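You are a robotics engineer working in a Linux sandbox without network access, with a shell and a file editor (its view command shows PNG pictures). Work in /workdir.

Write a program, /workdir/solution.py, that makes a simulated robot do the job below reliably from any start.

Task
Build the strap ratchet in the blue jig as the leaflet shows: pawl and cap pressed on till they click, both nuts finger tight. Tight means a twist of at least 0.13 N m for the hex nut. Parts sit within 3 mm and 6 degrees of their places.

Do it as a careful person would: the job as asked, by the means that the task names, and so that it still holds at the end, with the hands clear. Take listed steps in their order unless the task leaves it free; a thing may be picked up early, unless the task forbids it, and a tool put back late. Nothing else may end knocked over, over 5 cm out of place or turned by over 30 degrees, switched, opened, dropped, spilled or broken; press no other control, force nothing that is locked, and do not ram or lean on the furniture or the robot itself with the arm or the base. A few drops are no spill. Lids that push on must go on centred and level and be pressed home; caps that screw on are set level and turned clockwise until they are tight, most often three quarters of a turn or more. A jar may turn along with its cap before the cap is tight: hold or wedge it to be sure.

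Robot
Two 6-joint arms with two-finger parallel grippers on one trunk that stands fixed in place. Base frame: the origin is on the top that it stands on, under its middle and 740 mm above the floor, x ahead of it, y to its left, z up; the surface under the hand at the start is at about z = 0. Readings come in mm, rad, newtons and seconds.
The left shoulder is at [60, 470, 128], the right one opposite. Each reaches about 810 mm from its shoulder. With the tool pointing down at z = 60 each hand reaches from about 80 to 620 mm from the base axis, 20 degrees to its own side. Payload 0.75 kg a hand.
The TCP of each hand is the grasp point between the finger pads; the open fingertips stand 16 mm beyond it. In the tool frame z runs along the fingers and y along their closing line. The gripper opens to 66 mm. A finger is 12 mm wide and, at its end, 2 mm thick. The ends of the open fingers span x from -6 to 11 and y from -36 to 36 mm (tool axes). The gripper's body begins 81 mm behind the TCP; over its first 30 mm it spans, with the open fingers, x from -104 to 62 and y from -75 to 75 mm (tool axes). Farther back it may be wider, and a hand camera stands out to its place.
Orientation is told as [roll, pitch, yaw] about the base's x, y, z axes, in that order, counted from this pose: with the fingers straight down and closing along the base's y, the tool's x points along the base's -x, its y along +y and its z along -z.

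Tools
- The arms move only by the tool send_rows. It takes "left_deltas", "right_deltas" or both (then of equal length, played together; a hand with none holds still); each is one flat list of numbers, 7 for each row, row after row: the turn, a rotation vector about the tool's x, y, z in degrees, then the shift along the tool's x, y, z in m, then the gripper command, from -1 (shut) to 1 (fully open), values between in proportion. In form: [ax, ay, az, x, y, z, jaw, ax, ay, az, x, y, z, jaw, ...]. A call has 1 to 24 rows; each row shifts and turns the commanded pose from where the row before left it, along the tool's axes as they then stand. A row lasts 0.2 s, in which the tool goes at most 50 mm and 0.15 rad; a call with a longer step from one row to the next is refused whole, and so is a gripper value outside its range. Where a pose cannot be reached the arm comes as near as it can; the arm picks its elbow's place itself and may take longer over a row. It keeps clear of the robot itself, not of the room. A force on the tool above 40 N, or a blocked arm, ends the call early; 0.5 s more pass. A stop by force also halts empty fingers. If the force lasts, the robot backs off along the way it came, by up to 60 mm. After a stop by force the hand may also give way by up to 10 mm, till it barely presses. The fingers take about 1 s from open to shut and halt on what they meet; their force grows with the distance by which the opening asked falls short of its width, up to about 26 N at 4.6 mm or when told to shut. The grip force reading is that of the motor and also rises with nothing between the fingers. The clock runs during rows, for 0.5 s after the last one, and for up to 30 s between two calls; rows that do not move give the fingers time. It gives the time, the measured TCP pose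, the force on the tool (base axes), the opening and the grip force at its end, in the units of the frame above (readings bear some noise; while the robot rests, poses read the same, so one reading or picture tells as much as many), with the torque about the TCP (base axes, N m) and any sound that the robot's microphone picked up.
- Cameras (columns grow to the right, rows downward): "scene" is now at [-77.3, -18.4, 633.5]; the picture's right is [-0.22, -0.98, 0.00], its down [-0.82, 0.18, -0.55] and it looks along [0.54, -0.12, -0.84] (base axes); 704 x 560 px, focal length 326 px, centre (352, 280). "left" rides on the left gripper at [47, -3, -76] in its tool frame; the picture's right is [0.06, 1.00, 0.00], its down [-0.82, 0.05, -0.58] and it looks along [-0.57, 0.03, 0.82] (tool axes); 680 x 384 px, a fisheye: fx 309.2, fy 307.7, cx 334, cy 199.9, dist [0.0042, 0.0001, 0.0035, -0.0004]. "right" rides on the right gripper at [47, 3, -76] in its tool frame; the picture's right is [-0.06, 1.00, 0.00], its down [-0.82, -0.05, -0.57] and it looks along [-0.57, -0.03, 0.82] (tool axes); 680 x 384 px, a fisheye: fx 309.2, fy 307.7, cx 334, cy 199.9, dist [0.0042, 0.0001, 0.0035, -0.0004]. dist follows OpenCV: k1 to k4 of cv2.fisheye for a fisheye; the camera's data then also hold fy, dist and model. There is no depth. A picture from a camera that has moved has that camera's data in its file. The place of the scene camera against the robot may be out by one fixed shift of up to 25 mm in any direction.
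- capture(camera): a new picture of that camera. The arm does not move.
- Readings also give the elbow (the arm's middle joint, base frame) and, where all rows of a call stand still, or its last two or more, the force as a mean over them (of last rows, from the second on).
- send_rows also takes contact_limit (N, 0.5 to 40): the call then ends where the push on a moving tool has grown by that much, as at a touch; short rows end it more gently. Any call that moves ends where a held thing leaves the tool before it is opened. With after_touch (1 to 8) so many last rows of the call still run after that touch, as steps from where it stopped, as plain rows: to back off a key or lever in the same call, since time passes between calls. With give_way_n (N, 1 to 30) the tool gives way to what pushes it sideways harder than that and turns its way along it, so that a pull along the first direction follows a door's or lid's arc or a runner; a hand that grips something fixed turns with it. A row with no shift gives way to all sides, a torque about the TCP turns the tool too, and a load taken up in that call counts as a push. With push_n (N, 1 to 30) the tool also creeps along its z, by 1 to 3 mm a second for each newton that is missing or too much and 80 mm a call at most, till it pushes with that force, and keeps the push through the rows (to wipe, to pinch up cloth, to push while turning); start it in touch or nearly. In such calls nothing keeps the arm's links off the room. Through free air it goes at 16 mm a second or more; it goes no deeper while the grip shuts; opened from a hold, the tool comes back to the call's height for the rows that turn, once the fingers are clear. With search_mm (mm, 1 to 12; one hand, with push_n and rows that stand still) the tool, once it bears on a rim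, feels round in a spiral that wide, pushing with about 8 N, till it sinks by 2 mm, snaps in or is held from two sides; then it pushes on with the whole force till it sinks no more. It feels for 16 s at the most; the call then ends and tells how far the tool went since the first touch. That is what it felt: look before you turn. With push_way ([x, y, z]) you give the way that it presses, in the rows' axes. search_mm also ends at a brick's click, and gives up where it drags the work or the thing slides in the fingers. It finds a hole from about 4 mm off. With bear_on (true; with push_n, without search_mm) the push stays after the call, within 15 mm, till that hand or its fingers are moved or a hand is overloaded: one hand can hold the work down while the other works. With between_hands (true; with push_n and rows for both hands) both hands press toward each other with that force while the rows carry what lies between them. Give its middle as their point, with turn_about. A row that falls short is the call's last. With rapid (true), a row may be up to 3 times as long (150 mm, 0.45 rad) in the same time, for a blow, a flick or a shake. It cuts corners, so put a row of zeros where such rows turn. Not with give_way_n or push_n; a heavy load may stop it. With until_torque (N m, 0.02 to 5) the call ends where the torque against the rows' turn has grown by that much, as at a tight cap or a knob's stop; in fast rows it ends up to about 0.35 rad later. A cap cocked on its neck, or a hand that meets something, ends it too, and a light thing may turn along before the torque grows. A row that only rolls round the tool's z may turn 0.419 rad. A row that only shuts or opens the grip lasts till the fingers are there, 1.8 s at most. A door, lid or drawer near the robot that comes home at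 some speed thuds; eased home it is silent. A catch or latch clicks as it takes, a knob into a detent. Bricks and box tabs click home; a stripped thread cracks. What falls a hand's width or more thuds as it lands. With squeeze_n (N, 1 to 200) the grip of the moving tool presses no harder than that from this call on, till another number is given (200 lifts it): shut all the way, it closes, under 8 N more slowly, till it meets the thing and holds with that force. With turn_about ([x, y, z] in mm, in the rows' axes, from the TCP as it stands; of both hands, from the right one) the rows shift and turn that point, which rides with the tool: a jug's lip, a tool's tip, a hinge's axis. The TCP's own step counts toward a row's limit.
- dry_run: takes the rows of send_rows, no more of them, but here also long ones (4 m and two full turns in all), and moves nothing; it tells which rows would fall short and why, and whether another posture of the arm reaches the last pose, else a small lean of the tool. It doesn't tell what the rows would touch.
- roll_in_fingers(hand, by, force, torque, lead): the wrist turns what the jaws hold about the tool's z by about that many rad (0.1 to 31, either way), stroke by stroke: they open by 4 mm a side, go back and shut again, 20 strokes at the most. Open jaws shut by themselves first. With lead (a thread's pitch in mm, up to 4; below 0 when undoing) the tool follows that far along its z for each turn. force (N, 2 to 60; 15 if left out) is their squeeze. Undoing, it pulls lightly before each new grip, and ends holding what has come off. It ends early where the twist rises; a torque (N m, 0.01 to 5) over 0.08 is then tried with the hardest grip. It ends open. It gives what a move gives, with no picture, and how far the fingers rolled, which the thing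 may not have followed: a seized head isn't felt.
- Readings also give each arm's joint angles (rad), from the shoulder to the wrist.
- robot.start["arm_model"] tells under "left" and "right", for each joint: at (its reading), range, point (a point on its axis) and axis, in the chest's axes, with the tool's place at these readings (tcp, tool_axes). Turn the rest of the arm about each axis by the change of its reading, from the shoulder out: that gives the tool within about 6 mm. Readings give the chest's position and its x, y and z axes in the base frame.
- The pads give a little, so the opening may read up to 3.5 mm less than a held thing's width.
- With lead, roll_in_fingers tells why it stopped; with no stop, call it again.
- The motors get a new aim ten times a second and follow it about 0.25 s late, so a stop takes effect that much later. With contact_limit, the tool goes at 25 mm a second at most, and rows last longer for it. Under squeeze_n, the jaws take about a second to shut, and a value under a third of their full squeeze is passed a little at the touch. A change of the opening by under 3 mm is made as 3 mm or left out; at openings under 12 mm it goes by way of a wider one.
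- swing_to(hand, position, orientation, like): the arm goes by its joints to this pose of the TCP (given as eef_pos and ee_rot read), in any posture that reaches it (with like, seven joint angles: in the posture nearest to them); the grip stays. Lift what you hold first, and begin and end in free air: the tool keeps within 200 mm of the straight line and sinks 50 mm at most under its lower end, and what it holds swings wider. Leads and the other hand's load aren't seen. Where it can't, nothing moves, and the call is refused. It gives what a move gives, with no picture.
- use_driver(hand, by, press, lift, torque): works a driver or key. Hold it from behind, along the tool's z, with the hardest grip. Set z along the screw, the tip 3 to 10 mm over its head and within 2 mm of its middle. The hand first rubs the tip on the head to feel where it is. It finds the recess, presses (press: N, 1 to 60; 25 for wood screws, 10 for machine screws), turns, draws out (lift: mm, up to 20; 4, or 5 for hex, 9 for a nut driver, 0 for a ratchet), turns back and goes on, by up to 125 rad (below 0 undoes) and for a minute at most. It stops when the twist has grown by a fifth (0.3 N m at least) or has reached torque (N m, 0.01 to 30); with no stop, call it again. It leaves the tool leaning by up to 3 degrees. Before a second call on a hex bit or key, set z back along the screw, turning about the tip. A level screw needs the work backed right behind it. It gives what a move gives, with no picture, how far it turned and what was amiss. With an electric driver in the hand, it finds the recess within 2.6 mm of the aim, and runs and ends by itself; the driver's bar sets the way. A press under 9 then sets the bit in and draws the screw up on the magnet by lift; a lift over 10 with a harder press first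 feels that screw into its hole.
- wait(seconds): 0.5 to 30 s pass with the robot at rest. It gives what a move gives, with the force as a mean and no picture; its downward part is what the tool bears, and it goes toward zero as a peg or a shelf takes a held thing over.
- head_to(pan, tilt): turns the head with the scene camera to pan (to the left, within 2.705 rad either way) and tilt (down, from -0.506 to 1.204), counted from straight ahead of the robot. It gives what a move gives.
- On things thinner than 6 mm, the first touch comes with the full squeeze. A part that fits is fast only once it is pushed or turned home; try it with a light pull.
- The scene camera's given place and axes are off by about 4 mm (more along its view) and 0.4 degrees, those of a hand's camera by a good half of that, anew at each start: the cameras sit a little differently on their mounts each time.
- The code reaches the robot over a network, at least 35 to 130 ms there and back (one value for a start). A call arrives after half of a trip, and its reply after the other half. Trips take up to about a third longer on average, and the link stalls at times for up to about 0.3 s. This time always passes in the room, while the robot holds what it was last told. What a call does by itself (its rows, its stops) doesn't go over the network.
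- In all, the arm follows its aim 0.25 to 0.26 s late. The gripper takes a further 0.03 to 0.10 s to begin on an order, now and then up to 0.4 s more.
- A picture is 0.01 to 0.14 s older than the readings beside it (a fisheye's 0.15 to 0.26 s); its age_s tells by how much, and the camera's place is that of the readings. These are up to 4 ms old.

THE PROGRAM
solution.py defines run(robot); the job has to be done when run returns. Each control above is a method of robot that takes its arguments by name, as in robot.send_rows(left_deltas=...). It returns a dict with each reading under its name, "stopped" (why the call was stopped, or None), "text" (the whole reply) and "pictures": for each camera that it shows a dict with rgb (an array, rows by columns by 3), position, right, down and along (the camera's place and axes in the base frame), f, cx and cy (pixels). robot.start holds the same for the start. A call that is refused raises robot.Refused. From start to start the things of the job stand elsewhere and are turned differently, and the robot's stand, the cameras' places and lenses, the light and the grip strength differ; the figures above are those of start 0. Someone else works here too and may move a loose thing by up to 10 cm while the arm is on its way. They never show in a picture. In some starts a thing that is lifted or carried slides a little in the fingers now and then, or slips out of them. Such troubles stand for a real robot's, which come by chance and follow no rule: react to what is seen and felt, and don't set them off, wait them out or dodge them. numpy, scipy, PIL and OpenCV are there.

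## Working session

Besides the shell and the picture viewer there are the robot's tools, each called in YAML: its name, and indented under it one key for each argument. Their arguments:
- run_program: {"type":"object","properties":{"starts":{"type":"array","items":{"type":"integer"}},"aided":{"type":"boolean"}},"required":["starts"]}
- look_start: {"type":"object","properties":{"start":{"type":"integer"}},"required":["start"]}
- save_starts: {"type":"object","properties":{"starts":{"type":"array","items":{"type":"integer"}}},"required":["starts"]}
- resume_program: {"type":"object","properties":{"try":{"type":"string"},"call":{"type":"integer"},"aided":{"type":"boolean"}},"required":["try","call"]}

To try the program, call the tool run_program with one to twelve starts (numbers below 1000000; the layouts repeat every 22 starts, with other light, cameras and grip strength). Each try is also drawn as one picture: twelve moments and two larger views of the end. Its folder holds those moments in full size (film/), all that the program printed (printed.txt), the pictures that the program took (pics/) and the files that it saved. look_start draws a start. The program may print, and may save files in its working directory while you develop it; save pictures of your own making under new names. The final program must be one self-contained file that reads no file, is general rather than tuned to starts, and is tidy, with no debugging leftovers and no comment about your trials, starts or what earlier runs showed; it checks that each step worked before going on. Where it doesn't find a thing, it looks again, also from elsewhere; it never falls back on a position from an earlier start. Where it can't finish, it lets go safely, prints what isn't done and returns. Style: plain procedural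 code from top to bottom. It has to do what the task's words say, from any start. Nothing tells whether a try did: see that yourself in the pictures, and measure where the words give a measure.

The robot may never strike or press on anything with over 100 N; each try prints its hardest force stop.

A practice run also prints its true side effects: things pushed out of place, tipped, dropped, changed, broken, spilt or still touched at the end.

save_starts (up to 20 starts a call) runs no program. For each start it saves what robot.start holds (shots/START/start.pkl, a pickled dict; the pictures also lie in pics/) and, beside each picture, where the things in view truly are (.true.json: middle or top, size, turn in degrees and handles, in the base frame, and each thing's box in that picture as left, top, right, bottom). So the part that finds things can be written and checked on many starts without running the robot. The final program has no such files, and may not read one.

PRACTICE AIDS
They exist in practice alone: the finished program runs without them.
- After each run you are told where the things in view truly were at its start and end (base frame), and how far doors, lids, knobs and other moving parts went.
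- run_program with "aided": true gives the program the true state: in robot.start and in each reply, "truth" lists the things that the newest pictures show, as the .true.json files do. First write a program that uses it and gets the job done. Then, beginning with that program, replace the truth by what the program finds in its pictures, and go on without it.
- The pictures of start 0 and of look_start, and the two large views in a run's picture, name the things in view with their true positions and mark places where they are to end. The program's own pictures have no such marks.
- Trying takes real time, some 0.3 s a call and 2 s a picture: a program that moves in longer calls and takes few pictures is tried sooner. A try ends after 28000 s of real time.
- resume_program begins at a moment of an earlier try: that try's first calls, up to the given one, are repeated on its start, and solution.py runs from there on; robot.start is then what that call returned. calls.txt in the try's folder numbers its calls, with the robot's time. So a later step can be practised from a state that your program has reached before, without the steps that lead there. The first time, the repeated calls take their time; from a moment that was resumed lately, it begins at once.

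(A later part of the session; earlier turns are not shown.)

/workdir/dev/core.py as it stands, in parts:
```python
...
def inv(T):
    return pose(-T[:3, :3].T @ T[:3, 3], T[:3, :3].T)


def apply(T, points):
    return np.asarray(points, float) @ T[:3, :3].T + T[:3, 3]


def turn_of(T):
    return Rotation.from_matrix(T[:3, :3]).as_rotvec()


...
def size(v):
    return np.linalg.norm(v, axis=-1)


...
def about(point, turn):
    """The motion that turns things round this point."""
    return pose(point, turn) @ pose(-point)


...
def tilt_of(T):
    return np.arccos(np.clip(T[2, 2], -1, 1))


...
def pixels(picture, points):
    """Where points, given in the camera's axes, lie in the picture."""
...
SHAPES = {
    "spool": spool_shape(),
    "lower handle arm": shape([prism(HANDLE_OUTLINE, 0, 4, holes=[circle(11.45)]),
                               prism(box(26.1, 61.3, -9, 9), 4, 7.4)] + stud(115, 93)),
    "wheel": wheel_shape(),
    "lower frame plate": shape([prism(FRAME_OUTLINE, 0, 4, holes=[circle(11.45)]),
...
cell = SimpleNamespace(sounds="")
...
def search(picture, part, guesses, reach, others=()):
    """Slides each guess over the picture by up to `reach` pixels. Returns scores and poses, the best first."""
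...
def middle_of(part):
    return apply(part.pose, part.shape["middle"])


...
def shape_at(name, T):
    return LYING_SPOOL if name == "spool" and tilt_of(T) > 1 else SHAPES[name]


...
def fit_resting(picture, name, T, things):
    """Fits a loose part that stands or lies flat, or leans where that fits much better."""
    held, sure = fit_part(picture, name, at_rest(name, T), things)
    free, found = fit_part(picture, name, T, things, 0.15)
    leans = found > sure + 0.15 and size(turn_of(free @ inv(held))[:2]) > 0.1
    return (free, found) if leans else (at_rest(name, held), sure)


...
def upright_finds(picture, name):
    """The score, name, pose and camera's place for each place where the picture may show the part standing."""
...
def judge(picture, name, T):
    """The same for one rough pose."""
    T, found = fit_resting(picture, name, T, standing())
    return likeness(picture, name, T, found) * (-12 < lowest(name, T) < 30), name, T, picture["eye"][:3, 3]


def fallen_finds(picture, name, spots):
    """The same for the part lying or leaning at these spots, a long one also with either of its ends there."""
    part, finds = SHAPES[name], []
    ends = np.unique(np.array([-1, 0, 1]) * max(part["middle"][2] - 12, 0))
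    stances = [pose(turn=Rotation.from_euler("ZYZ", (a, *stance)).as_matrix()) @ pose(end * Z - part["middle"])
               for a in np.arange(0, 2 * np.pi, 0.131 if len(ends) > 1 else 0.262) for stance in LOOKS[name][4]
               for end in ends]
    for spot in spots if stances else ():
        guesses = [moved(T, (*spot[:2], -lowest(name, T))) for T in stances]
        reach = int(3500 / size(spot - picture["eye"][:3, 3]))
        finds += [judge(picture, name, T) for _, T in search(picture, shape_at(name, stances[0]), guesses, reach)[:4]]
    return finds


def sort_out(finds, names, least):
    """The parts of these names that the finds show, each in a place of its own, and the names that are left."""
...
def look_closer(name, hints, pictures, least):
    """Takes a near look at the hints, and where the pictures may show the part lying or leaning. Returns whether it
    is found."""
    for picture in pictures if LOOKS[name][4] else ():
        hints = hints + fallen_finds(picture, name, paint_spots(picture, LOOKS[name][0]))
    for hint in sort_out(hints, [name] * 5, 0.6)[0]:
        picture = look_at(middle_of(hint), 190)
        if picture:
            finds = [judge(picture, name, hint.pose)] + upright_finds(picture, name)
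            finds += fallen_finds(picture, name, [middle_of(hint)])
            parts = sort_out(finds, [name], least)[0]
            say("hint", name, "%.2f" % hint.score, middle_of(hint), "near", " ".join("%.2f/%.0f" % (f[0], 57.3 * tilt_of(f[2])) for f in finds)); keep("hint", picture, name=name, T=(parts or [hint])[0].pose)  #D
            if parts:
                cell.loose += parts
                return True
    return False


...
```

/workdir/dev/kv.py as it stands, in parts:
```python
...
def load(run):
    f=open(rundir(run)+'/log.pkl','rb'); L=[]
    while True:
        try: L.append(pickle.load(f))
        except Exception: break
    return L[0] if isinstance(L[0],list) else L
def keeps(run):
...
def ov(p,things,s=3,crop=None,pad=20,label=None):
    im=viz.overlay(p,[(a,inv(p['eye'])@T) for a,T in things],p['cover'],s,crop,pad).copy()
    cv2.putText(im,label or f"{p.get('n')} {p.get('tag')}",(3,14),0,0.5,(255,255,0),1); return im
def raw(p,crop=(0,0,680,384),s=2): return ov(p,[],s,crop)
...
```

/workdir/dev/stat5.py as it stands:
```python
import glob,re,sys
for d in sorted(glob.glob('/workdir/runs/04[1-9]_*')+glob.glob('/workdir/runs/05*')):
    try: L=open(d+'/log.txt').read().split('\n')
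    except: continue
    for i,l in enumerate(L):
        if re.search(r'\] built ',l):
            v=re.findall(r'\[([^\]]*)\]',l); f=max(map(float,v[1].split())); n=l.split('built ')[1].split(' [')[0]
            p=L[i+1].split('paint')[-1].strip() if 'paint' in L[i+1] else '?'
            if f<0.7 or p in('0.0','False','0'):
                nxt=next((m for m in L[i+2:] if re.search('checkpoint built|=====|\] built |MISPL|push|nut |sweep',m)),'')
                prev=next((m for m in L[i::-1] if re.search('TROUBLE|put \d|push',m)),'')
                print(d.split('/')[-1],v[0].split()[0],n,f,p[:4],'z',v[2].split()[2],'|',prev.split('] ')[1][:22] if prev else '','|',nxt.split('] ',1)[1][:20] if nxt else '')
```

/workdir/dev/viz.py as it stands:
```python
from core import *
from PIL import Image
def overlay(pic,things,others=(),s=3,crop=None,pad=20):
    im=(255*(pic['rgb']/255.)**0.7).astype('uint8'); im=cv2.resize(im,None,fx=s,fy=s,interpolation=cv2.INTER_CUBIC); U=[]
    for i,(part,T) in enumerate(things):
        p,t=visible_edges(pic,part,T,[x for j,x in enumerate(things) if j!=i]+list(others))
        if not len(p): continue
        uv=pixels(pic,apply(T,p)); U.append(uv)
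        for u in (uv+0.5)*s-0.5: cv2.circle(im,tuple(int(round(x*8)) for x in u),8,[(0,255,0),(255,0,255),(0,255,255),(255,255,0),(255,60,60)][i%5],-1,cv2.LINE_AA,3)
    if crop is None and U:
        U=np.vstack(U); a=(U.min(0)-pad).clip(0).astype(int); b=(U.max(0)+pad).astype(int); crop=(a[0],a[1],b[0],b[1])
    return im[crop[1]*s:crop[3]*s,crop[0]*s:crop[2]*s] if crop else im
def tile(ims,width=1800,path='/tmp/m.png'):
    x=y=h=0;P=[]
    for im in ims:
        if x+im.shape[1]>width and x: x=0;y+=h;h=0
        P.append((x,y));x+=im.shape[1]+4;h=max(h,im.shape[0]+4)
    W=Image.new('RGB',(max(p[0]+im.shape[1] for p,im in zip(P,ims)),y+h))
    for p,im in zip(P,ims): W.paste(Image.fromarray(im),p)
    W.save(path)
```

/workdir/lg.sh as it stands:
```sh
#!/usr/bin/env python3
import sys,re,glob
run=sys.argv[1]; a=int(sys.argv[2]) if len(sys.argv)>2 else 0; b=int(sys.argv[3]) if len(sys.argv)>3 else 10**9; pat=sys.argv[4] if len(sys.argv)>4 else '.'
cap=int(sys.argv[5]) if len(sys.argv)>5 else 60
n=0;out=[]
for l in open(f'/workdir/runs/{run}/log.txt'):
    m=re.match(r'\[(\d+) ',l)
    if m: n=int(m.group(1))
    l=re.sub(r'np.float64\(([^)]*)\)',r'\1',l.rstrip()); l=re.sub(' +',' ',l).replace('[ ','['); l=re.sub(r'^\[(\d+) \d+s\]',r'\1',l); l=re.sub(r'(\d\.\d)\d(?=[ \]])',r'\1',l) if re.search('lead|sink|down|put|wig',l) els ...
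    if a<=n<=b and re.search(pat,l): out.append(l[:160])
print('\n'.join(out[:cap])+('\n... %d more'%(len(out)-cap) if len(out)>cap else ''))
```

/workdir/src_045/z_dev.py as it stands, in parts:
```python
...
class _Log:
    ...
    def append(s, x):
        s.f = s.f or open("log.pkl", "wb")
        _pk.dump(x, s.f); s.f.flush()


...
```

```bash
cd /workdir && cat dev/sh.py; python3 dev/stat5.py 2>/dev/null | grep ^046 | cut -c1-120 | awk '{printf "%s;", $0; if (NR%2==0) print ""}' | sed 's/TROUBLE//g; s/046_start//g' | cut -c1-200
```

```text
"""sh.py RUN n1 n2 ... : overlays of kept pictures at these call numbers"""
import sys; sys.path.insert(0,'/workdir/dev')
from kv import *
K=keeps(sys.argv[1]); ims=[]; seen=set()
for a in sys.argv[2:]:
    n,_,tag=a.partition(':')
    c=[p for p in K if p['n']==int(n) and tag in p['tag']]
    if not c: print('none',a); continue
    p=c[-1]
    if tag=='' and len(c)>1: print(n,[q['tag'] for q in c])
    things=[(p['shape'] if 'shape' in p else SHAPES[p['name']],p['T'])] if 'T' in p else []
    ims.append(ov(p,things,1,(0,0,680,384)) if 'shape' in p or not things else np.hstack([ov(p,things,2,None,25)]))
viz.tile(ims)
12 209 lower frame plate 0.28 0.0 z 1.11 |  dropped | built lower frame pl;12 211 lower frame plate 0.26 0.0 z 59.67 |  dropped | sweep 1 unseen 25 mi;
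12 291 sleeve 0.32 0.0 z 1.22 |  dropped | built sleeve [0.32 0;12 293 sleeve 0.53 0.0 z 5.56 |  dropped | sweep 2 unseen 12 mi;
12 335 sleeve 0.65 0.71 z 1.85 | put 0 [ 0.06 -0.43  1. | checkpoint built6;12 351 upper frame plate 0.44 0.0 z 15.2 |  dropped | built upper frame pl;
12 353 upper frame plate 0.52 0.0 z 0.79 |  dropped | sweep 1 unseen 23 mi;12 443 upper handle arm 0.42 0.62 z -2.08 |  dropped | built upper handle a;
12 445 upper handle arm 0.52 0.72 z -0.31 |  dropped | sweep 1 unseen 27 mi;12 500 cap 0.41 0.0 z -3.56 |  dropped | built cap [0.18 0.39;
12 502 cap 0.41 0.0 z -1.64 |  dropped | sweep 1 unseen 27 mi;12 675 nut 0.39 0.56 z -1.43 |  dropped | built nut [0.27 0.29;
12 677 nut 0.34 0.75 z 2.37 |  dropped | sweep 1 unseen 27 mi;13 337 upper frame plate 0.44 0.0 z 15.46 |  dropped | built upper frame pl;
13 339 upper frame plate 0.5 0.82 z -1.55 |  dropped | sweep 1 unseen 22 mi;13 424 upper handle arm 0.52 0.70 z 0.35 |  dropped | built upper handle a;
13 426 upper handle arm 0.6 0.69 z -2.39 |  dropped | checkpoint built9;13 523 nut 0.38 0.0 z -0.63 |  dropped | built nut [0.39 0.47;
13 525 nut 0.47 0.0 z -1.02 |  dropped | sweep 1 unseen 26 mi;14 329 upper frame plate 0.47 0.0 z 1.93 |  dropped | built upper frame pl;
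14 331 upper frame plate 0.5 0.86 z 1.4 |  dropped | sweep 1 unseen 27 mi;14 535 nut 0.3 0.64 z -0.33 |  dropped | built nut [0.22 0.34;
14 537 nut 0.34 0.60 z -1.35 |  dropped | sweep 1 unseen 23 mi;16 271 grip 0.42 0.0 z 1.25 |  dropped | built grip [0.44 0.3;
16 273 grip 0.46 0.0 z 1.33 |  dropped | sweep 1 unseen 23 mi;16 433 upper handle arm 0.42 0.0 z -2.85 |  dropped | built upper handle a;
16 435 upper handle arm 0.54 0.64 z -3.72 |  dropped | sweep 1 unseen 19 mi;16 490 cap 0.36 0.0 z 0.15 |  dropped | built cap [0.21 0.41;
16 492 cap 0.41 0.0 z 5.96 |  dropped | sweep 1 unseen 41 mi;16 584 nut 0.41 0.63 z -0.68 |  dropped | built nut [0.29 0.3 ;
16 586 nut 0.35 0.74 z -0. |  dropped | sweep 1 unseen 20 mi;20 144 spool 0.31 0.0 z 4.3 |  the spool slip | built spool [0.29 0.;
20 146 spool 0.34 0.0 z 1.03 |  the spool slip | sweep 3 unseen 2 mis;20 351 grip 0.34 0.0 z 86.27 |  dropped | built grip [0.2  0.3;
20 353 grip 0.39 0.0 z 3.22 |  dropped | sweep 3 unseen 8 mis;3 261 grip 0.27 0.0 z 86.16 |  dropped | built grip [0.32 0.4;
3 263 grip 0.41 0.0 z 10.84 |  dropped | sweep 2 unseen 1 mis;3 487 upper handle arm 0.51 0.74 z 0.12 |  dropped | built upper handle a;
3 489 upper handle arm 0.61 0.82 z 1.41 |  dropped | checkpoint built9;3 528 cap 0.36 0.89 z 0.59 |  dropped | built cap [0.17 0.24;
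3 530 cap 0.33 0.92 z 3.98 |  dropped | sweep 3 unseen 4 mis;37 196 lower handle arm 0.18 0.67 z 81.31 |  dropped | built lower handle a;
37 198 lower handle arm 0.28 0.0 z 80.25 |  dropped | sweep 1 unseen 24 mi;37 280 lower frame plate 0.26 0.0 z 0.73 |  dropped | built lower frame pl;
37 282 lower frame plate 0.26 0.0 z 81.96 |  dropped | sweep 3 unseen 3 mis;38 196 lower handle arm 0.17 0.0 z 88.47 |  dropped | built lower handle a;
38 198 lower handle arm 0.3 0.0 z 83.64 |  dropped | sweep 2 unseen 4 mis;38 322 grip 0.38 0.0 z 6.21 |  dropped | built grip [0.35 0.4;
38 324 grip 0.43 0.0 z 4.35 |  dropped | sweep 2 unseen 4 mis;38 430 sleeve 0.57 0.87 z 1.04 | put 0 [-0.57 -1.54  1. | built sleeve [0.81 0;
38 517 upper handle arm 0.46 0.60 z -3.22 |  dropped | built upper handle a;38 519 upper handle arm 0.57 0.62 z -4. |  dropped | checkpoint built9;
38 569 pawl 0.18 0.0 z 3.12 |  dropped | built pawl [0.04 0.3;38 571 pawl 0.33 0.0 z -0.16 |  dropped | sweep 1 unseen 39 mi;
38 629 nut 0.34 0.0 z -0.52 |  dropped | built nut [0.34 0.31;38 631 nut 0.46 0.0 z -1.2 |  dropped | sweep 1 unseen 25 mi;
41 317 grip 0.31 0.0 z 83.84 |  dropped | built grip [0.28 0.3;41 319 grip 0.39 0.0 z 13.33 |  dropped | sweep 1 unseen 24 mi;
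41 368 sleeve 0.42 0.0 z 2.22 |  dropped | built sleeve [0.33 0;41 370 sleeve 0.49 0.0 z 3.77 |  dropped | sweep 1 unseen 20 mi;
41 509 cap 0.36 0.0 z -0.93 |  dropped | built cap [0.2  0.33;41 511 cap 0.37 0.0 z -1.21 |  dropped | sweep 1 unseen 24 mi;
50 160 lower handle arm 0.18 0.57 z 88.46 |  dropped | built lower handle a;50 162 lower handle arm 0.18 0.0 z 82.97 |  dropped | sweep 1 unseen 21 mi;
50 230 wheel 0.69 0.64 z 1.22 | put 0 [ 1.91 -0.74  1. | checkpoint built3;50 247 lower frame plate 0.24 0.0 z -0.71 |  dropped | built lower frame pl;
50 249 lower frame plate 0.29 0.0 z 77.32 |  dropped | sweep 1 unseen 20 mi;50 304 grip 0.29 0.0 z 0.04 |  dropped | built grip [0.36 0.3;
50 306 grip 0.37 0.0 z 0.8 |  dropped | sweep 3 unseen 18 mi;8 259 lower handle arm 0.2 0.0 z 64.79 |  dropped | built lower handle a;
8 261 lower handle arm 0.2 0.0 z 64. |  dropped | sweep 1 unseen 24 mi;8 408 grip 0.9 0.0 z -0.06 | put 0 [-0.58  0.13  0. | checkpoint built5;
8 426 sleeve 0.25 0.0 z 1.37 |  dropped | built sleeve [0.23 0;8 428 sleeve 0.5 0.0 z 1.08 |  dropped | sweep 3 unseen 0 mis;
9 239 lower frame plate 0.37 0.0 z 78.89 |  dropped | built lower frame pl;9 241 lower frame plate 0.28 0.0 z 46.26 |  dropped | sweep 1 unseen 29 mi;
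9 427 upper handle arm 0.5 0.64 z -2.06 |  dropped | built upper handle a;9 429 upper handle arm 0.31 0.69 z -2.08 |  dropped | sweep 1 unseen 27 mi;
9 492 cap 0.25 0.0 z -0.21 |  dropped | built cap [0.19 0.37;9 495 cap 0.49 0.0 z -1.62 |  dropped | sweep 2 unseen 7 mis;
9 610 nut 0.35 0.60 z -1.3 |  dropped | built nut [0.16 0.29;9 612 nut 0.32 0.83 z 5.04 |  dropped | sweep 2 unseen 3 mis;
```

```bash
cd /workdir && cat > dev/stat6.py <<'EOF'
import glob,re,sys,collections
P=collections.defaultdict(list); A=collections.defaultdict(list)
for d in sorted(glob.glob('/workdir/runs/04[1-9]_*')+glob.glob('/workdir/runs/05*')):
    try: L=open(d+'/log.txt').read().split('\n')
    except: continue
    for i,l in enumerate(L):
        if re.search(r'\] built ',l):
            v=re.findall(r'\[([^\]]*)\]',l); f=max(map(float,v[1].split())); n=l.split('built ')[1].split(' [')[0]
            prev=next((m for m in L[i::-1] if re.search(r'TROUBLE|put \d|push',m)),'')
            (A if 'TROUBLE' in prev and ('dropped' in prev or 'slipped' in prev) else P)[n].append(f)
for n in P: print(n,len(P[n]),'present low',sorted(P[n])[:7],'| absent',len(A[n]),sorted(A[n])[-4:])
EOF
python3 dev/stat6.py
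```

```text
spool 49 present low [0.71, 0.73, 0.84, 0.84, 0.86, 0.87, 0.88] | absent 18 [0.34, 0.35, 0.37, 0.39]
lower handle arm 47 present low [0.33, 0.43, 0.86, 0.88, 0.9, 0.91, 0.91] | absent 18 [0.28, 0.28, 0.3, 0.31]
wheel 80 present low [0.69, 0.69, 0.69, 0.7, 0.71, 0.75, 0.76] | absent 10 [0.31, 0.32, 0.35, 0.37]
lower frame plate 39 present low [0.93, 0.93, 0.93, 0.94, 0.94, 0.94, 0.94] | absent 8 [0.28, 0.28, 0.29, 0.37]
grip 37 present low [0.83, 0.86, 0.87, 0.87, 0.88, 0.88, 0.88] | absent 12 [0.41, 0.42, 0.43, 0.46]
sleeve 37 present low [0.57, 0.59, 0.65, 0.71, 0.77, 0.78, 0.8] | absent 6 [0.42, 0.49, 0.5, 0.53]
upper frame plate 37 present low [0.65, 0.93, 0.94, 0.95, 0.96, 0.96, 0.96] | absent 6 [0.47, 0.5, 0.5, 0.52]
upper handle arm 31 present low [0.94, 0.94, 0.94, 0.95, 0.95, 0.95, 0.95] | absent 12 [0.54, 0.57, 0.6, 0.61]
cap 62 present low [0.75, 0.78, 0.78, 0.8, 0.8, 0.81, 0.84] | absent 10 [0.41, 0.41, 0.41, 0.49]
pawl 64 present low [0.87, 0.87, 0.89, 0.91, 0.91, 0.92, 0.92] | absent 4 [0.17, 0.18, 0.27, 0.33]
nut 15 present low [0.42, 0.45, 0.48, 0.48, 0.51, 0.52, 0.56] | absent 12 [0.39, 0.41, 0.46, 0.47]
```

```bash
cd /workdir && F='DROP|KNOWN|TROUBLE|=====|sweep|hint|put|!!|SOUND|closed|seen|SLID|Stopped|route'; echo 50; ./lg.sh 046_start50 300 504 "$F" 40 | cut -c1-190; echo 20; ./lg.sh 046_start20 345 450 "$F" 40 | cut -c1-190
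```

```text
50
314 sweep 3 unseen 18 missing ['grip']
316 hint grip 1.00 [523.79 -136.59 14.42] near 0.98/90 0.00/0 0.97/90 0.99/90 0.98/90 0.99/90
316 KNOWN [(array([524., -137., 15.]), 90)] [([520.0, -135.0, 14.0], 90)]
316 TROUBLE no hand can get at the grip
324 sweep 2 unseen 21 missing ['grip']
326 hint grip 0.93 [525.1 -136.61 14.19] near 0.91/90 0.00/0 0.92/90 0.90/90 0.92/90 0.90/90
326 KNOWN [(array([524., -137., 13.]), 90)] [([520.0, -135.0, 14.0], 90)]
326 TROUBLE no hand can get at the grip
337 sweep 3 unseen 20 missing ['grip']
339 hint grip 0.95 [525.55 -137.5 13.43] near 0.99/90 0.99/90 0.98/90 0.98/90 0.98/90
339 KNOWN [(array([524., -137., 15.]), 90)] [([520.0, -135.0, 14.0], 90)]
339 TROUBLE no hand can get at the grip
349 sweep 3 unseen 21 missing ['grip']
351 hint grip 1.00 [524.77 -136.64 13.51] near 0.97/90 0.00/0 0.97/90 0.97/90 0.96/90 0.98/90
351 KNOWN [(array([524., -137., 15.]), 90)] [([520.0, -135.0, 14.0], 90)]
351 TROUBLE no hand can get at the grip
363 sweep 2 unseen 20 missing ['grip']
365 hint grip 0.95 [523.94 -136.33 14.36] near 0.98/90 0.00/0 0.98/90 0.99/90 1.00/90 0.99/90
365 KNOWN [(array([523., -137., 16.]), 90)] [([520.0, -135.0, 14.0], 90)]
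365 TROUBLE no hand can get at the grip
385 sweep 4 unseen 18 missing ['grip']
388 hint grip 1.00 [527.07 -139.19 10.4 ] near 0.88/90 0.00/0 0.93/90 0.91/90 0.91/90 0.93/90
388 KNOWN [(array([524., -137., 16.]), 90)] [([520.0, -135.0, 14.0], 90)]
388 TROUBLE no hand can get at the grip
402 sweep 4 unseen 18 missing ['grip']
405 hint grip 0.96 [529.47 -138.44 9.51] near 0.89/90 0.93/90 0.92/90 0.90/90 0.91/90
405 KNOWN [(array([524., -137., 15.]), 90)] [([520.0, -135.0, 14.0], 90)]
405 TROUBLE no hand can get at the grip
427 sweep 5 unseen 18 missing ['grip']
430 hint grip 0.96 [526.35 -139.84 9.5 ] near 0.89/90 0.92/90 0.92/90 0.92/90 0.91/90
430 KNOWN [(array([524., -137., 15.]), 90)] [([520.0, -135.0, 14.0], 90)]
430 TROUBLE no hand can get at the grip
446 sweep 4 unseen 20 missing ['grip']
450 hint grip 0.94 [523.59 -136.37 13.28] near 0.95/90 0.00/0 0.94/90 0.96/90 0.95/90 0.97/90
450 KNOWN [(array([523., -138., 15.]), 90)] [([520.0, -135.0, 14.0], 90)]
450 TROUBLE no hand can get at the grip
470 sweep 6 unseen 18 missing ['grip']
473 hint grip 0.94 [523.68 -134.79 10.59] near 1.00/90 0.00/0 1.00/90 0.99/90 1.00/90 1.00/90
473 KNOWN [(array([524., -137., 15.]), 90)] [([520.0, -135.0, 14.0], 90)]
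473 TROUBLE no hand can get at the grip
... 9 more
20
345 DROP grip [503.96 -136.57 199.87]
345 TROUBLE dropped
360 sweep 3 unseen 8 missing ['grip']
362 hint grip 0.92 [557.25 -203.12 14.44] near 1.00/90 0.00/0 1.00/90 1.00/90 1.00/90 1.00/90
362 KNOWN [(array([558., -203., 14.]), 90)] [([554.0, -205.0, 14.0], 90)]
364 ===== grip stops 1 right from [558. -203. 14.] tilt 90 lean 49 turn 179 to [160. -210. 0.] [1.14 0.73 1.52 0.08 1.73 0.08]
367 seen grip found 1.00 tilt 90 [1.09 -0.44 -0.23 -0.32 0. -0. ]
372 closed 26.0 short -5.0
 !! 378 send_rows stopped in row 9 (right hand): the force on the tool passed its limit at 40 N (the readings are from after the stop); the commanded pose is no
378 TROUBLE the right arm was stopped on its way
 !! 384 send_rows None [('right hand out of reach, approached as far as the arm can', "row 3 (row 3: the arm would meet the robot's body; short by 12.0 mm and 0
384 TROUBLE the right arm was stopped on its way
 !! 389 send_rows None [('right hand out of reach, approached as far as the arm can', "row 11 (row 11: the arm would meet the robot's body; short by 4.0 mm and 
389 TROUBLE the right arm was stopped on its way
 !! 394 send_rows None [('right hand out of reach, approached as far as the arm can', "row 11 (row 11: the arm would meet the robot's body; short by 4.0 mm and 
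394 TROUBLE the right arm was stopped on its way
 !! 399 send_rows None [('right hand out of reach, approached as far as the arm can', "row 11 (row 11: the arm would meet the robot's body; short by 3.0 mm and 
399 TROUBLE the right arm was stopped on its way
 !! 404 send_rows None [('right hand out of reach, approached as far as the arm can', "row 11 (row 11: the arm would meet the robot's body; short by 3.0 mm and 
404 TROUBLE the right arm was stopped on its way
 !! 409 send_rows None [('right hand out of reach, approached as far as the arm can', "row 11 (row 11: the arm would meet the robot's body; short by 4.0 mm and 
409 TROUBLE the right arm was stopped on its way
 !! 414 send_rows None [('right hand out of reach, approached as far as the arm can', "row 11 (row 11: the arm would meet the robot's body; short by 3.0 mm and 
414 TROUBLE the right arm was stopped on its way
 !! 419 send_rows None [('right hand out of reach, approached as far as the arm can', "row 11 (row 11: the arm would meet the robot's body; short by 3.0 mm and 
419 TROUBLE the right arm was stopped on its way
 !! 424 send_rows None [('right hand out of reach, approached as far as the arm can', "row 11 (row 11: the arm would meet the robot's body; short by 4.0 mm and 
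424 TROUBLE the right arm was stopped on its way
 !! 429 send_rows None [('right hand out of reach, approached as far as the arm can', "row 11 (row 11: the arm would meet the robot's body; short by 3.0 mm and 
429 TROUBLE the right arm was stopped on its way
 !! 434 send_rows None [('right hand out of reach, approached as far as the arm can', "row 11 (row 11: the arm would meet the robot's body; short by 4.0 mm and 
434 TROUBLE the right arm was stopped on its way
Stopped: the grip does not get into its place. Not done: grip, sleeve, upper frame plate, wheel, upper handle arm, cap, pawl, nut, nut.
 !! 440 send_rows None [('right hand out of reach, approached as far as the arm can', "row 12 (row 12: the arm would meet the robot's body; short by 14.0 mm and
 !! 441 send_rows None [('right hand out of reach, approached as far as the arm can', "row 1 (row 1: the arm would meet the robot's body; short by 6.0 mm and 0.
 !! 442 send_rows None [('right hand out of reach, approached as far as the arm can', "row 1 (row 1: the arm would meet the robot's body; short by 5.0 mm and 0.
```

```bash
cd /workdir && ./lg.sh 046_start20 364 390 . 40 | cut -c1-260; cat > dev/tr.py <<'EOF'
from kv import *
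L=[l for l in load(sys.argv[1]) if l[0] not in('keep','start')]
h=sys.argv[2]
for n in range(int(sys.argv[3]),int(sys.argv[4])+1):
    name,k,r=L[n-1]
    if h+'_eef_pos' in r: print(n,name,len(k.get(h+'_deltas',[]))//7,np.array(r[h+'_eef_pos']).round(),np.array(r[h+'_ee_rot']),np.array(r[h+'_joint angles']),r[h+'_width'],r[h+'_force'])
EOF
cd dev; python3 tr.py 046_start20 right 372 390
```

```text
364 ===== grip stops 1 right from [558. -203. 14.] tilt 90 lean 49 turn 179 to [160. -210. 0.] [1.14 0.73 1.52 0.08 1.73 0.08]
367 seen grip found 1.00 tilt 90 [1.09 -0.44 -0.23 -0.32 0. -0. ]
368 down [-0.6 -0.6 3.6] lag -2.8
369 down [-1.4 -0.8 -1.8 ] lag -4.6
370 down [-1.4 -0.5 -3.2] lag -6.1
371 down [0.3 0.3 -5. ] lag -7.8
372 closed 26.0 short -5.0
374 held found 0.71 [1.04 0.04 -0.9 -0.07 -0.02 0.27] w 26.0 rounds 0
377 held found 0.99 [4.58 0.13 10.84 -3.31 -25.88 1.52] w 26.0 rounds 3
 !! 378 send_rows stopped in row 9 (right hand): the force on the tool passed its limit at 40 N (the readings are from after the stop); the commanded pose is no
378 TROUBLE the right arm was stopped on its way
 !! 384 send_rows None [('right hand out of reach, approached as far as the arm can', "row 3 (row 3: the arm would meet the robot's body; short by 12.0 mm and 0
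384 TROUBLE the right arm was stopped on its way
 !! 389 send_rows None [('right hand out of reach, approached as far as the arm can', "row 11 (row 11: the arm would meet the robot's body; short by 4.0 mm and 
389 TROUBLE the right arm was stopped on its way
 !! 394 send_rows None [('right hand out of reach, approached as far as the arm can', "row 11 (row 11: the arm would meet the robot's body; short by 4.0 mm and 
372 send_rows 3 [ 555. -204.   23.] [-0.03 -0.74  2.1 ] [ 0.26  1.    0.    0.81  0.72  1.55 -1.93] 26.0 [-19.1, -6.4, 1.3]
373 send_rows 6 [ 555. -204.   51.] [-0.02 -0.75  2.09] [ 0.26  0.97  0.    0.76  0.72  1.6  -1.88] 26.0 [-3.8, -0.1, -6.7]
375 send_rows 24 [ 177. -192.  175.] [0.25 0.79 1.24] [ 1.08  0.34  0.    1.5   0.16  2.11 -0.03] 26.0 [7.5, 14.1, -0.7]
376 send_rows 11 [ 160. -206.   79.] [0.08 0.86 1.11] [1.13 0.44 0.   1.72 0.11 1.84 0.04] 26.0 [1.9, 3.1, 4.6]
378 send_rows 10 [ 168. -189.   65.] [0.16 1.2  1.24] [1.16 0.72 0.   1.48 0.09 2.15 0.02] 26.0 [-0.1, 1.4, -0.8]
379 send_rows 0 [ 168. -189.   65.] [0.16 1.2  1.24] [1.16 0.72 0.   1.48 0.09 2.15 0.02] 26.0 [-0.1, 1.4, 0.3]
380 send_rows 0 [ 168. -189.   65.] [0.16 1.2  1.24] [1.16 0.72 0.   1.48 0.09 2.15 0.02] 26.0 [0.2, 0.9, -0.1]
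381 send_rows 18 [ 167. -191.  239.] [0.12 0.58 1.21] [ 1.15  0.17  0.    1.44  0.1   2.13 -0.  ] 26.0 [-1.0, 0.4, -7.0]
382 swing_to 0 [ 167. -191.  239.] [0.12 0.58 1.21] [ 1.15  0.17  0.    1.43  0.1   2.13 -0.  ] 26.0 [0.6, -0.7, 2.9]
383 send_rows 24 [ 110. -322.  134.] [ 0.14  1.29 -2.97] [ 2.35 -0.1   0.    2.63 -0.79  1.73 -0.48] 26.0 [-1.3, 2.1, 5.6]
384 send_rows 8 [ 110. -321.  102.] [ 0.14  1.29 -2.96] [ 2.35  0.04  0.    2.65 -0.78  1.62 -0.37] 26.0 [-3.3, 1.2, 5.7]
385 send_rows 0 [ 110. -321.  102.] [ 0.14  1.29 -2.97] [ 2.35  0.04  0.    2.65 -0.78  1.62 -0.36] 26.0 [-4.2, 1.5, 5.7]
386 send_rows 0 [ 110. -322.  102.] [ 0.14  1.29 -2.97] [ 2.35  0.04  0.    2.65 -0.78  1.62 -0.36] 26.0 [-0.8, 1.3, 5.4]
387 send_rows 15 [ 108. -323.  232.] [ 0.17  1.29 -2.94] [ 2.36 -0.41  0.    2.46 -0.9   2.05 -0.85] 26.0 [1.1, 1.8, -8.7]
388 swing_to 0 [ 108. -323.  232.] [ 0.17  1.28 -2.94] [ 2.36 -0.41  0.    2.46 -0.9   2.05 -0.85] 26.0 [-0.9, 0.3, 2.7]
389 send_rows 15 [ 109. -321.  103.] [ 0.14  1.29 -2.97] [ 2.35  0.04  0.    2.65 -0.78  1.62 -0.37] 26.0 [-4.2, 2.8, 5.6]
390 send_rows 0 [ 109. -321.  102.] [ 0.15  1.29 -2.96] [ 2.35  0.04  0.    2.65 -0.78  1.62 -0.37] 26.0 [-2.8, 2.0, 6.0]
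```

View /workdir/runs/046_start20/film.png

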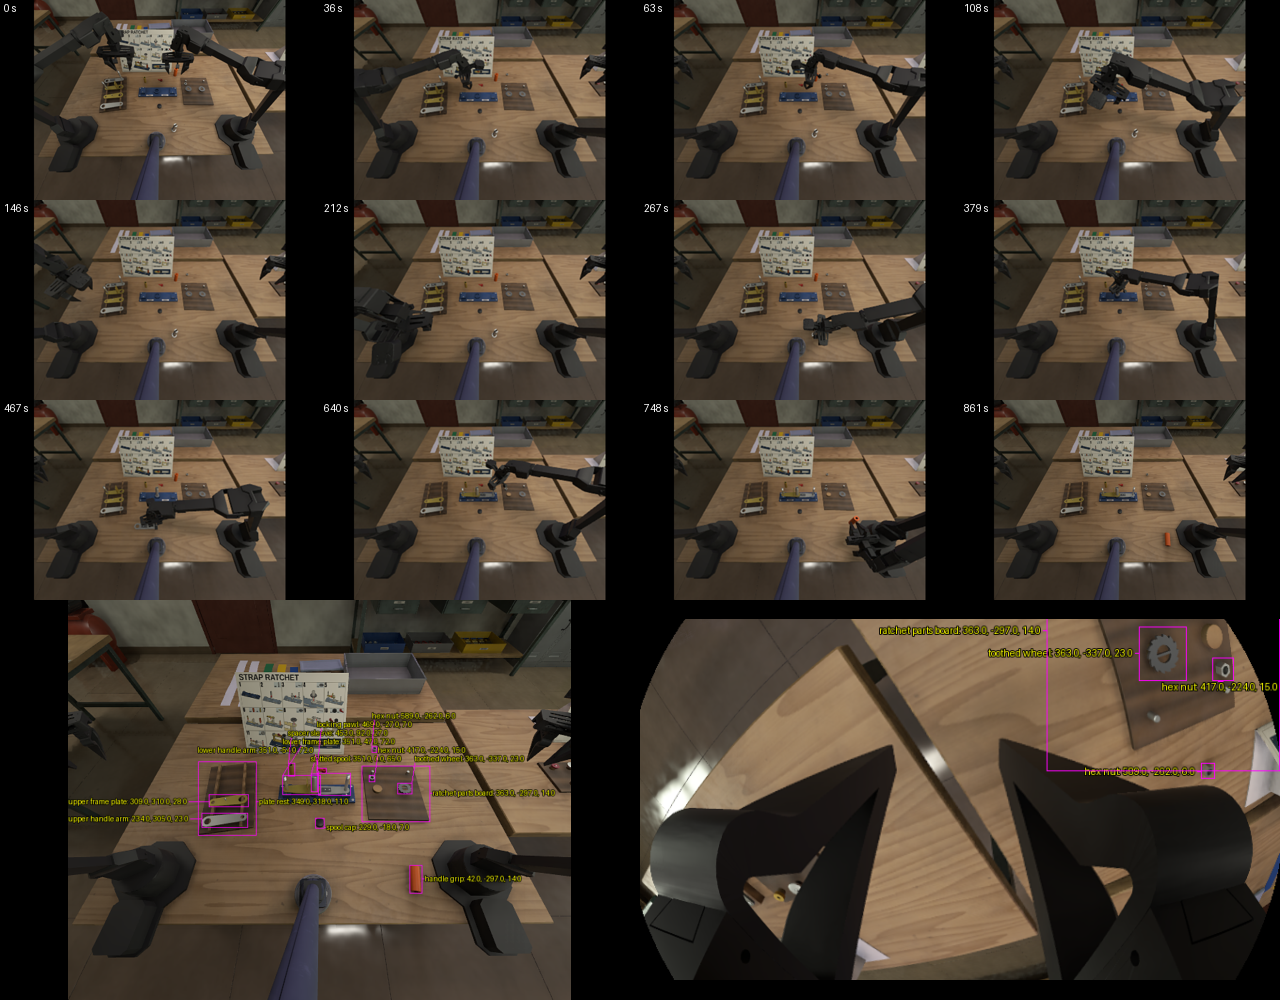

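```bash
cd /workdir && F='DROP|KNOWN|TROUBLE|=====|sweep|hint|put|!!|SOUND|closed|seen|SLID|Stopped|route'; echo 37; ./lg.sh 046_start37 275 430 "$F" 14 | cut -c1-190; echo 8; ./lg.sh 046_start8 420 590 "$F" 22 | cut -c1-190;  echo 9; ./lg.sh 046_start9 600 790 "$F" 22 | cut -c1-190; echo 41; ./lg.sh 046_start41 500 700 "$F" 24 | cut -c1-190
```

```text
37
288 sweep 3 unseen 3 missing ['lower frame plate']
290 hint lower frame plate 0.64 [219.03 261.68 52.45] near 0.55/0 0.00/0 0.00/0
355 sweep 24 unseen 189 missing ['lower frame plate']
357 hint lower frame plate 0.77 [297.09 251.08 55.13] near 0.00/0 0.00/0 0.00/0
359 hint lower frame plate 0.65 [295.96 241.49 56.08] near 0.00/0 0.00/0 0.00/0
361 hint lower frame plate 0.63 [294.7 243.21 55.56] near 0.00/0 0.00/0 0.00/0
363 hint lower frame plate 0.62 [216.75 262.26 48.47] near 0.64/0 0.51/0 0.41/0
416 sweep 19 unseen 204 missing ['lower frame plate']
419 hint lower frame plate 0.76 [297.04 248.86 54.07] near 0.00/7 0.00/0 0.00/0
421 hint lower frame plate 0.61 [213.82 262.97 60.78] near 0.00/0 0.58/0 0.00/0
Stopped: not found: lower frame plate. Not done: lower frame plate, grip, sleeve, upper frame plate, wheel, upper handle arm, cap, pawl, nut, nut.
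8
420 DROP sleeve [245.06 -58.81 200.35]
420 TROUBLE dropped
436 sweep 3 unseen 0 missing ['sleeve']
439 hint sleeve 0.84 [181.41 -38.48 1.61] near 0.62/90 0.42/90 0.42/90 0.47/90 0.46/90
465 route 4 gap 25 of 23
496 sweep 22 unseen 164 missing ['sleeve']
499 hint sleeve 0.96 [182.65 -50.43 -0.46] near 0.00/90 0.66/90 0.66/90 0.55/90 0.67/90
503 hint sleeve 0.76 [245.85 178.11 4.86] near 0.17/90 0.65/0 0.00/0 0.36/90 0.36/90 0.49/90 0.52/90
506 hint sleeve 0.73 [211.11 -758.84 8.43] near 0.00/90 0.00/90 0.00/90 0.00/90 0.00/90
508 hint sleeve 0.73 [518.37 -755.04 12.77] near 0.00/90 0.00/90 0.00/90 0.00/90 0.00/96
510 hint sleeve 0.68 [252.25 168.9 37.91] near 0.15/0 0.65/0 0.00/90 0.00/90 0.00/90 0.00/90
565 sweep 21 unseen 174 missing ['sleeve']
571 hint sleeve 0.98 [180.42 -44.02 4.09] near 0.62/90 0.64/90 0.64/90 0.39/90 0.42/90
575 hint sleeve 0.79 [257.58 169.73 10.74] near 0.56/90 0.63/0 0.00/90 0.00/90 0.42/90 0.45/90
578 hint sleeve 0.75 [219.31 -750.04 11.37] near 0.00/90 0.00/90 0.00/90 0.00/90 0.00/90
580 hint sleeve 0.68 [380.05 -751.86 13.95] near 0.00/90 0.00/90 0.00/83 0.00/90 0.00/90
582 hint sleeve 0.61 [302.29 -750.49 12.94] near 0.00/90 0.00/90 0.00/90 0.00/90 0.00/90
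Stopped: not found: sleeve. Not done: sleeve, upper frame plate, wheel, upper handle arm, cap, pawl, nut, nut.
9
600 closed 18.2 short 0.3
 SOUND 604 heard thud
604 DROP nut [177.9 -131.6 204.5]
604 TROUBLE dropped
616 sweep 2 unseen 3 missing ['nut']
619 hint nut 0.98 [117.66 -125.2 9.91] near 0.71/90 0.00/0 0.73/90 0.71/90 0.70/90 0.70/90
621 hint nut 0.83 [443.19 -369.61 5.37] near 0.25/90 0.27/0 0.29/90 0.30/90 0.37/90 0.36/90
674 sweep 20 unseen 173 missing ['nut']
679 hint nut 0.94 [118.7 -124.03 16.17] near 0.72/90 0.00/0 0.70/90 0.69/90 0.68/90 0.70/90
683 hint nut 0.85 [205.3 162.97 5.92] near 0.35/59 0.88/0 0.00/0 0.00/0 0.40/90 0.53/78 0.46/90 0.47/90
684 route 4 gap 25 of 23
687 hint nut 0.84 [-170.72 -146.87 10.52] near 0.00/49 0.00/90 0.00/90 0.00/90 0.00/90
688 route 4 gap 25 of 23
693 hint nut 0.75 [8.27 75.65 14.25] near 0.37/42 0.92/0 0.42/42 0.30/90 0.30/90 0.40/42
693 route 2 gap 25 of 23
696 hint nut 0.73 [609.46 656.64 7.5 ] near 0.00/90 0.36/0 0.25/0 0.00/90 0.00/90 0.00/90 0.00/90
760 sweep 23 unseen 163 missing ['nut']
763 hint nut 0.93 [390.46 -181.92 11.9 ] near 0.00/90 0.00/0 0.00/0 0.26/0 0.00/0 0.00/90 0.00/90 0.00/90 0.00/90
766 hint nut 0.84 [118.65 -109.32 19.09] near 0.00/90 0.00/0 0.88/0 0.25/0 0.26/0 0.26/0 0.54/90 0.51/90
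767 route 2 gap 25 of 23
769 hint nut 0.82 [-18.67 -63.88 3.47] near 0.00/54 0.32/0 0.00/54 0.00/54 0.00/53 0.00/54
771 hint nut 0.80 [446.05 -220.28 1.55] near 0.00/90 0.00/0 0.23/0 0.24/90 0.21/90 0.20/0 0.25/90
... 2 more
41
 SOUND 503 heard thud
503 DROP cap [207.84 31.61 191.66]
503 TROUBLE dropped
515 sweep 1 unseen 24 missing [] cap 0.81
515 KNOWN [(array([149., 34., 9.]), 0)] []
542 ===== cap stops 0 left from [149. 34. 9.] tilt 0 lean -0 turn -75 to [357. 101. 105.] [-0.89 0.64 1.1 -0. 1.4 -0.11]
547 seen cap found 0.94 tilt 0 [-0.49 -3.17 1.61 0. 0. 1.41]
551 closed 29.8 short -5.8
566 put 0 [-0.4 0.4 10.7 0.4 -0.3 0.1] pull [-1.3 2.9 -2.6]
572 put 1 [-0.1 -0.1 11.4 0.3 -0.1 -0.1] pull [-1.6 3.2 -2.5]
582 put 2 [-1.3 -2.1 10.9 0.1 0.2 -0.2] pull [-2.6 1.8 -2.6]
593 put 3 [3.6 1.1 11.2 0.7 -1. 0.0] pull [0.5 3.9 -2.7]
602 put 4 [-3.4 0.9 10.6 -0.1 0.9 -0.1] pull [-4.7 -0.3 -2.2]
613 put 5 [1.4 -0.7 11.5 0.5 -0.7 0.1 ] pull [1.2 4.4 -2.3]
613 TROUBLE the cap does not go onto its seat
624 KNOWN [(array([231., 102., 15.]), 0)] []
624 ===== cap stops 0 left from [231. 102. 15.] tilt 0 lean -0 turn -60 to [357. 100. 105.] [-0.89 0.64 1.1 -0. 1.4 -0.11]
626 seen cap found 0.96 tilt 0 [4.63 1.67 -5.01 0. 0. 9.11]
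626 KNOWN [(array([235., 103., 10.]), 0)] []
626 ===== cap stops 0 left from [235. 103. 10.] tilt 0 lean -0 turn -75 to [357. 100. 105.] [-0.89 0.64 1.1 -0. 1.4 -0.11]
628 seen cap found 0.87 tilt 0 [0.23 -0.19 -0.42 0. 0. 6.1 ]
634 closed 30.0 short -5.5
650 put 0 [-0.0 0.1 11.9 0.2 -0.2 -0.1] pull [-1.9 1.7 -2.7]
655 put 1 [-0.1 -0.5 11.9 0.5 -0.1 -0.1] pull [-2.3 2.8 -2.7]
... 5 more
```

```bash
cd /workdir/dev && cat > t_h.py <<'EOF'
from kv import *
ims=[]
for run,ns in (('046_start37',(357,419)),('046_start8',(439,499,571)),('046_start9',(619,679,766))):
    for p in keeps(run):
        if p['tag']=='hint' and p['n'] in ns:
            uv=pixels(p,apply(inv(p['eye'])@p['T'],SHAPES[p['name']]['middle'])); r=130 if 'plate' in p['name'] else 65
            c=(max(0,int(uv[0]-r)),max(0,int(uv[1]-r)),min(680,int(uv[0]+r)),min(384,int(uv[1]+r)))
            s=1 if r>100 else 2
            ims.append(np.hstack([raw(p,c,s),ov(p,[(SHAPES[p['name']],p['T'])],s,c)]))
viz.tile(ims,1600)
EOF
python3 t_h.py
```

```text
(no output)
```

View /tmp/m.png

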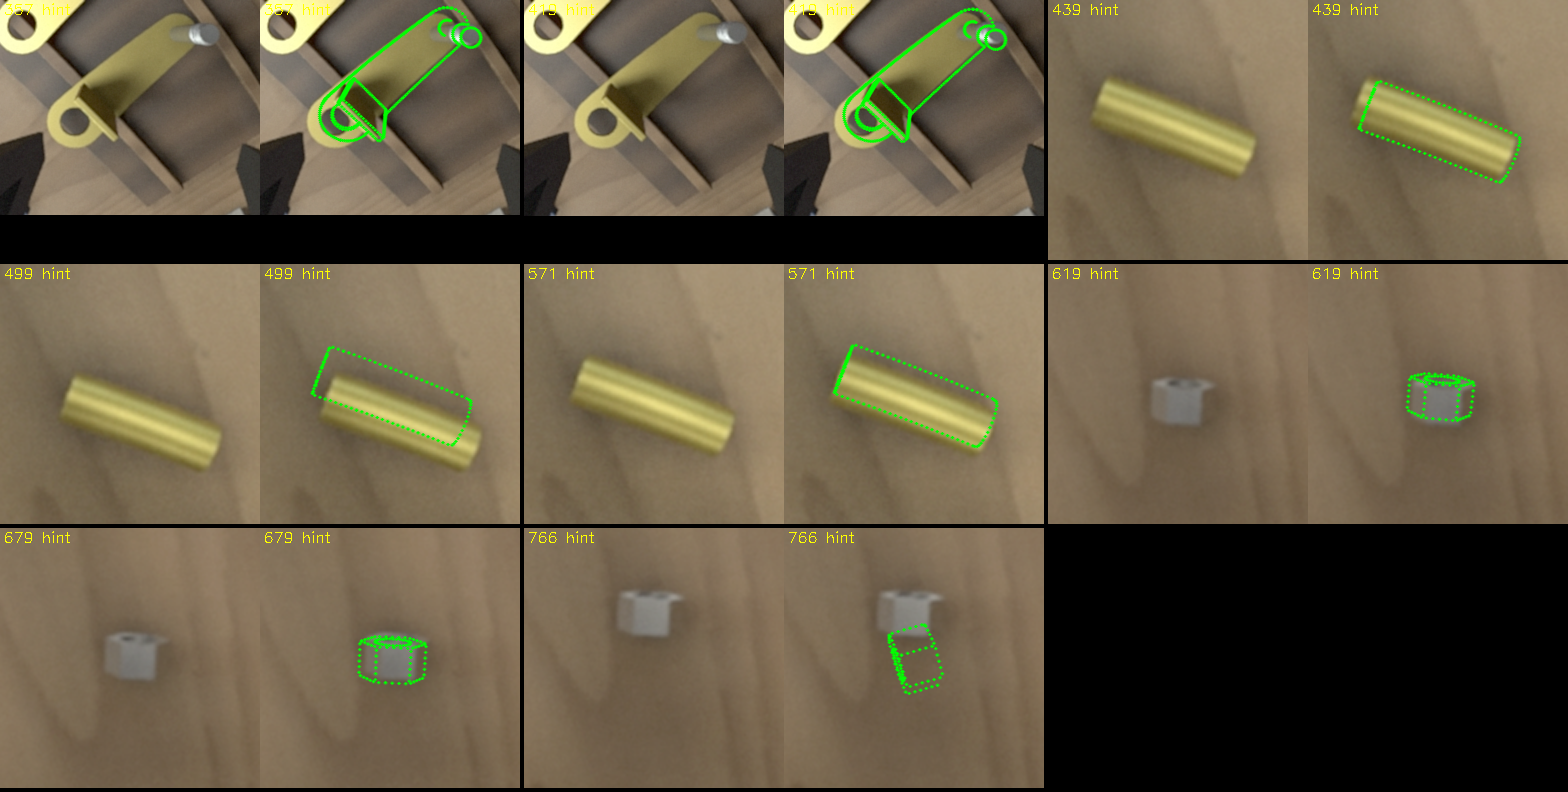

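```bash
cd /workdir && cat > /tmp/e3.py <<'EOF'
import sys
sys.path.insert(0,'/workdir/dev'); from ed import *
sub('e_find.py','''            finds = [judge(picture, name, hint.pose)] + upright_finds(picture, name)
            finds += fallen_finds(picture, name, [middle_of(hint)])
            parts = sort_out(finds, [name], least)[0]
''','''            finds = tipped_finds(picture, name, hint.pose) + upright_finds(picture, name)
            finds += fallen_finds(picture, name, [middle_of(hint)])
            parts = sort_out(finds, [name], np.clip(least + 0.78 - hint.score, 0.58, least))[0]
''')
sub('e_find.py','''def fallen_finds(''','''def tipped_finds(picture, name, T):
    """The same for the poses near a rough one, also tipped a little, as on the edge of a stand."""
    guesses = [T @ about(SHAPES[name]["middle"], turn) for turn in product((0, 0.13, -0.13), (0, 0.13, -0.13), [0])]
    return [judge(picture, name, U) for U in [T] + [U for _, U in search(picture, shape_at(name, T), guesses, 24)[:3]]]


def fallen_finds(''')
sub('e_find.py','''size(turn_of(free @ inv(held))[:2]) > 0.1''','''size(turn_of(free @ inv(held))[:2]) > 0.06''')
EOF
python3 /tmp/e3.py; ./mk.sh /workdir/trials/d19.py; cd dev; cat > t_h2.py <<'EOF'
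from kv import *
import core
core.say=print
ims=[]
for run,ck,ns in (('046_start37',3,(290,357,359,419)),('046_start8',5,(439,499,571)),('046_start9',11,(619,679,766))):
    d=pickle.load(open(f'/workdir/runs/{run}/ck_built{ck}.pkl','rb')); cell.__dict__.update(d['cell'].__dict__)
    for p in keeps(run):
        if p['tag']=='hint' and p['n'] in ns:
            name=p['name']; cell.loose=[q for q in cell.loose if q.name!=name]
            F=tipped_finds(p,name,p['T'])+fallen_finds(p,name,[apply(p['T'],SHAPES[name]['middle'])])
            print(run,p['n'],' '.join('%.2f/%.0f'%(f[0],57.3*tilt_of(f[2])) for f in F))
            T=max(F,key=lambda f:f[0])[2]; print('    ',apply(T,SHAPES[name]['middle']))
            uv=pixels(p,apply(inv(p['eye'])@T,SHAPES[p['name']]['middle'])); r=130 if 'plate' in p['name'] else 65
            c=(max(0,int(uv[0]-r)),max(0,int(uv[1]-r)),min(680,int(uv[0]+r)),min(384,int(uv[1]+r)))
            ims.append(ov(p,[(SHAPES[p['name']],T)],1 if r>100 else 2,c))
viz.tile(ims,1400)
EOF
python3 t_h2.py
```

```text
046_start37 290 0.00/0 0.00/8 0.41/0 0.66/0
     [215.12 265.89  60.62]
046_start37 357 0.00/0 0.00/7 0.00/10 0.68/0
     [294.82 241.83  59.52]
046_start37 359 0.00/0 0.00/8 0.00/0 0.52/0
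     [294.47 236.51  61.88]
046_start37 419 0.00/7 0.00/7 0.00/10 0.68/0
     [295.01 241.85  59.36]
046_start8 439 0.62/90 0.62/90 0.63/90 0.62/90 0.42/90 0.42/90 0.47/90 0.46/90
     [184.23 -40.37   9.6 ]
046_start8 499 0.00/90 0.67/90 0.65/90 0.66/90 0.66/90 0.66/90 0.55/90 0.67/90
     [180.86 -44.55   9.02]
046_start8 571 0.62/90 0.64/90 0.64/90 0.64/90 0.64/90 0.64/90 0.39/90 0.42/90
     [184.25 -40.48  10.26]
046_start9 619 0.71/90 0.71/90 0.71/90 0.72/90 0.73/90 0.71/90 0.70/90 0.70/90
     [ 116.77 -123.98   12.74]
046_start9 679 0.72/90 0.72/90 0.71/90 0.73/90 0.70/90 0.69/90 0.68/90 0.70/90
     [ 116.68 -124.63   14.71]
046_start9 766 0.00/90 0.38/90 0.37/90 0.39/90 0.26/0 0.26/0 0.54/90 0.51/90
     [ 117.08 -122.21    2.58]
```

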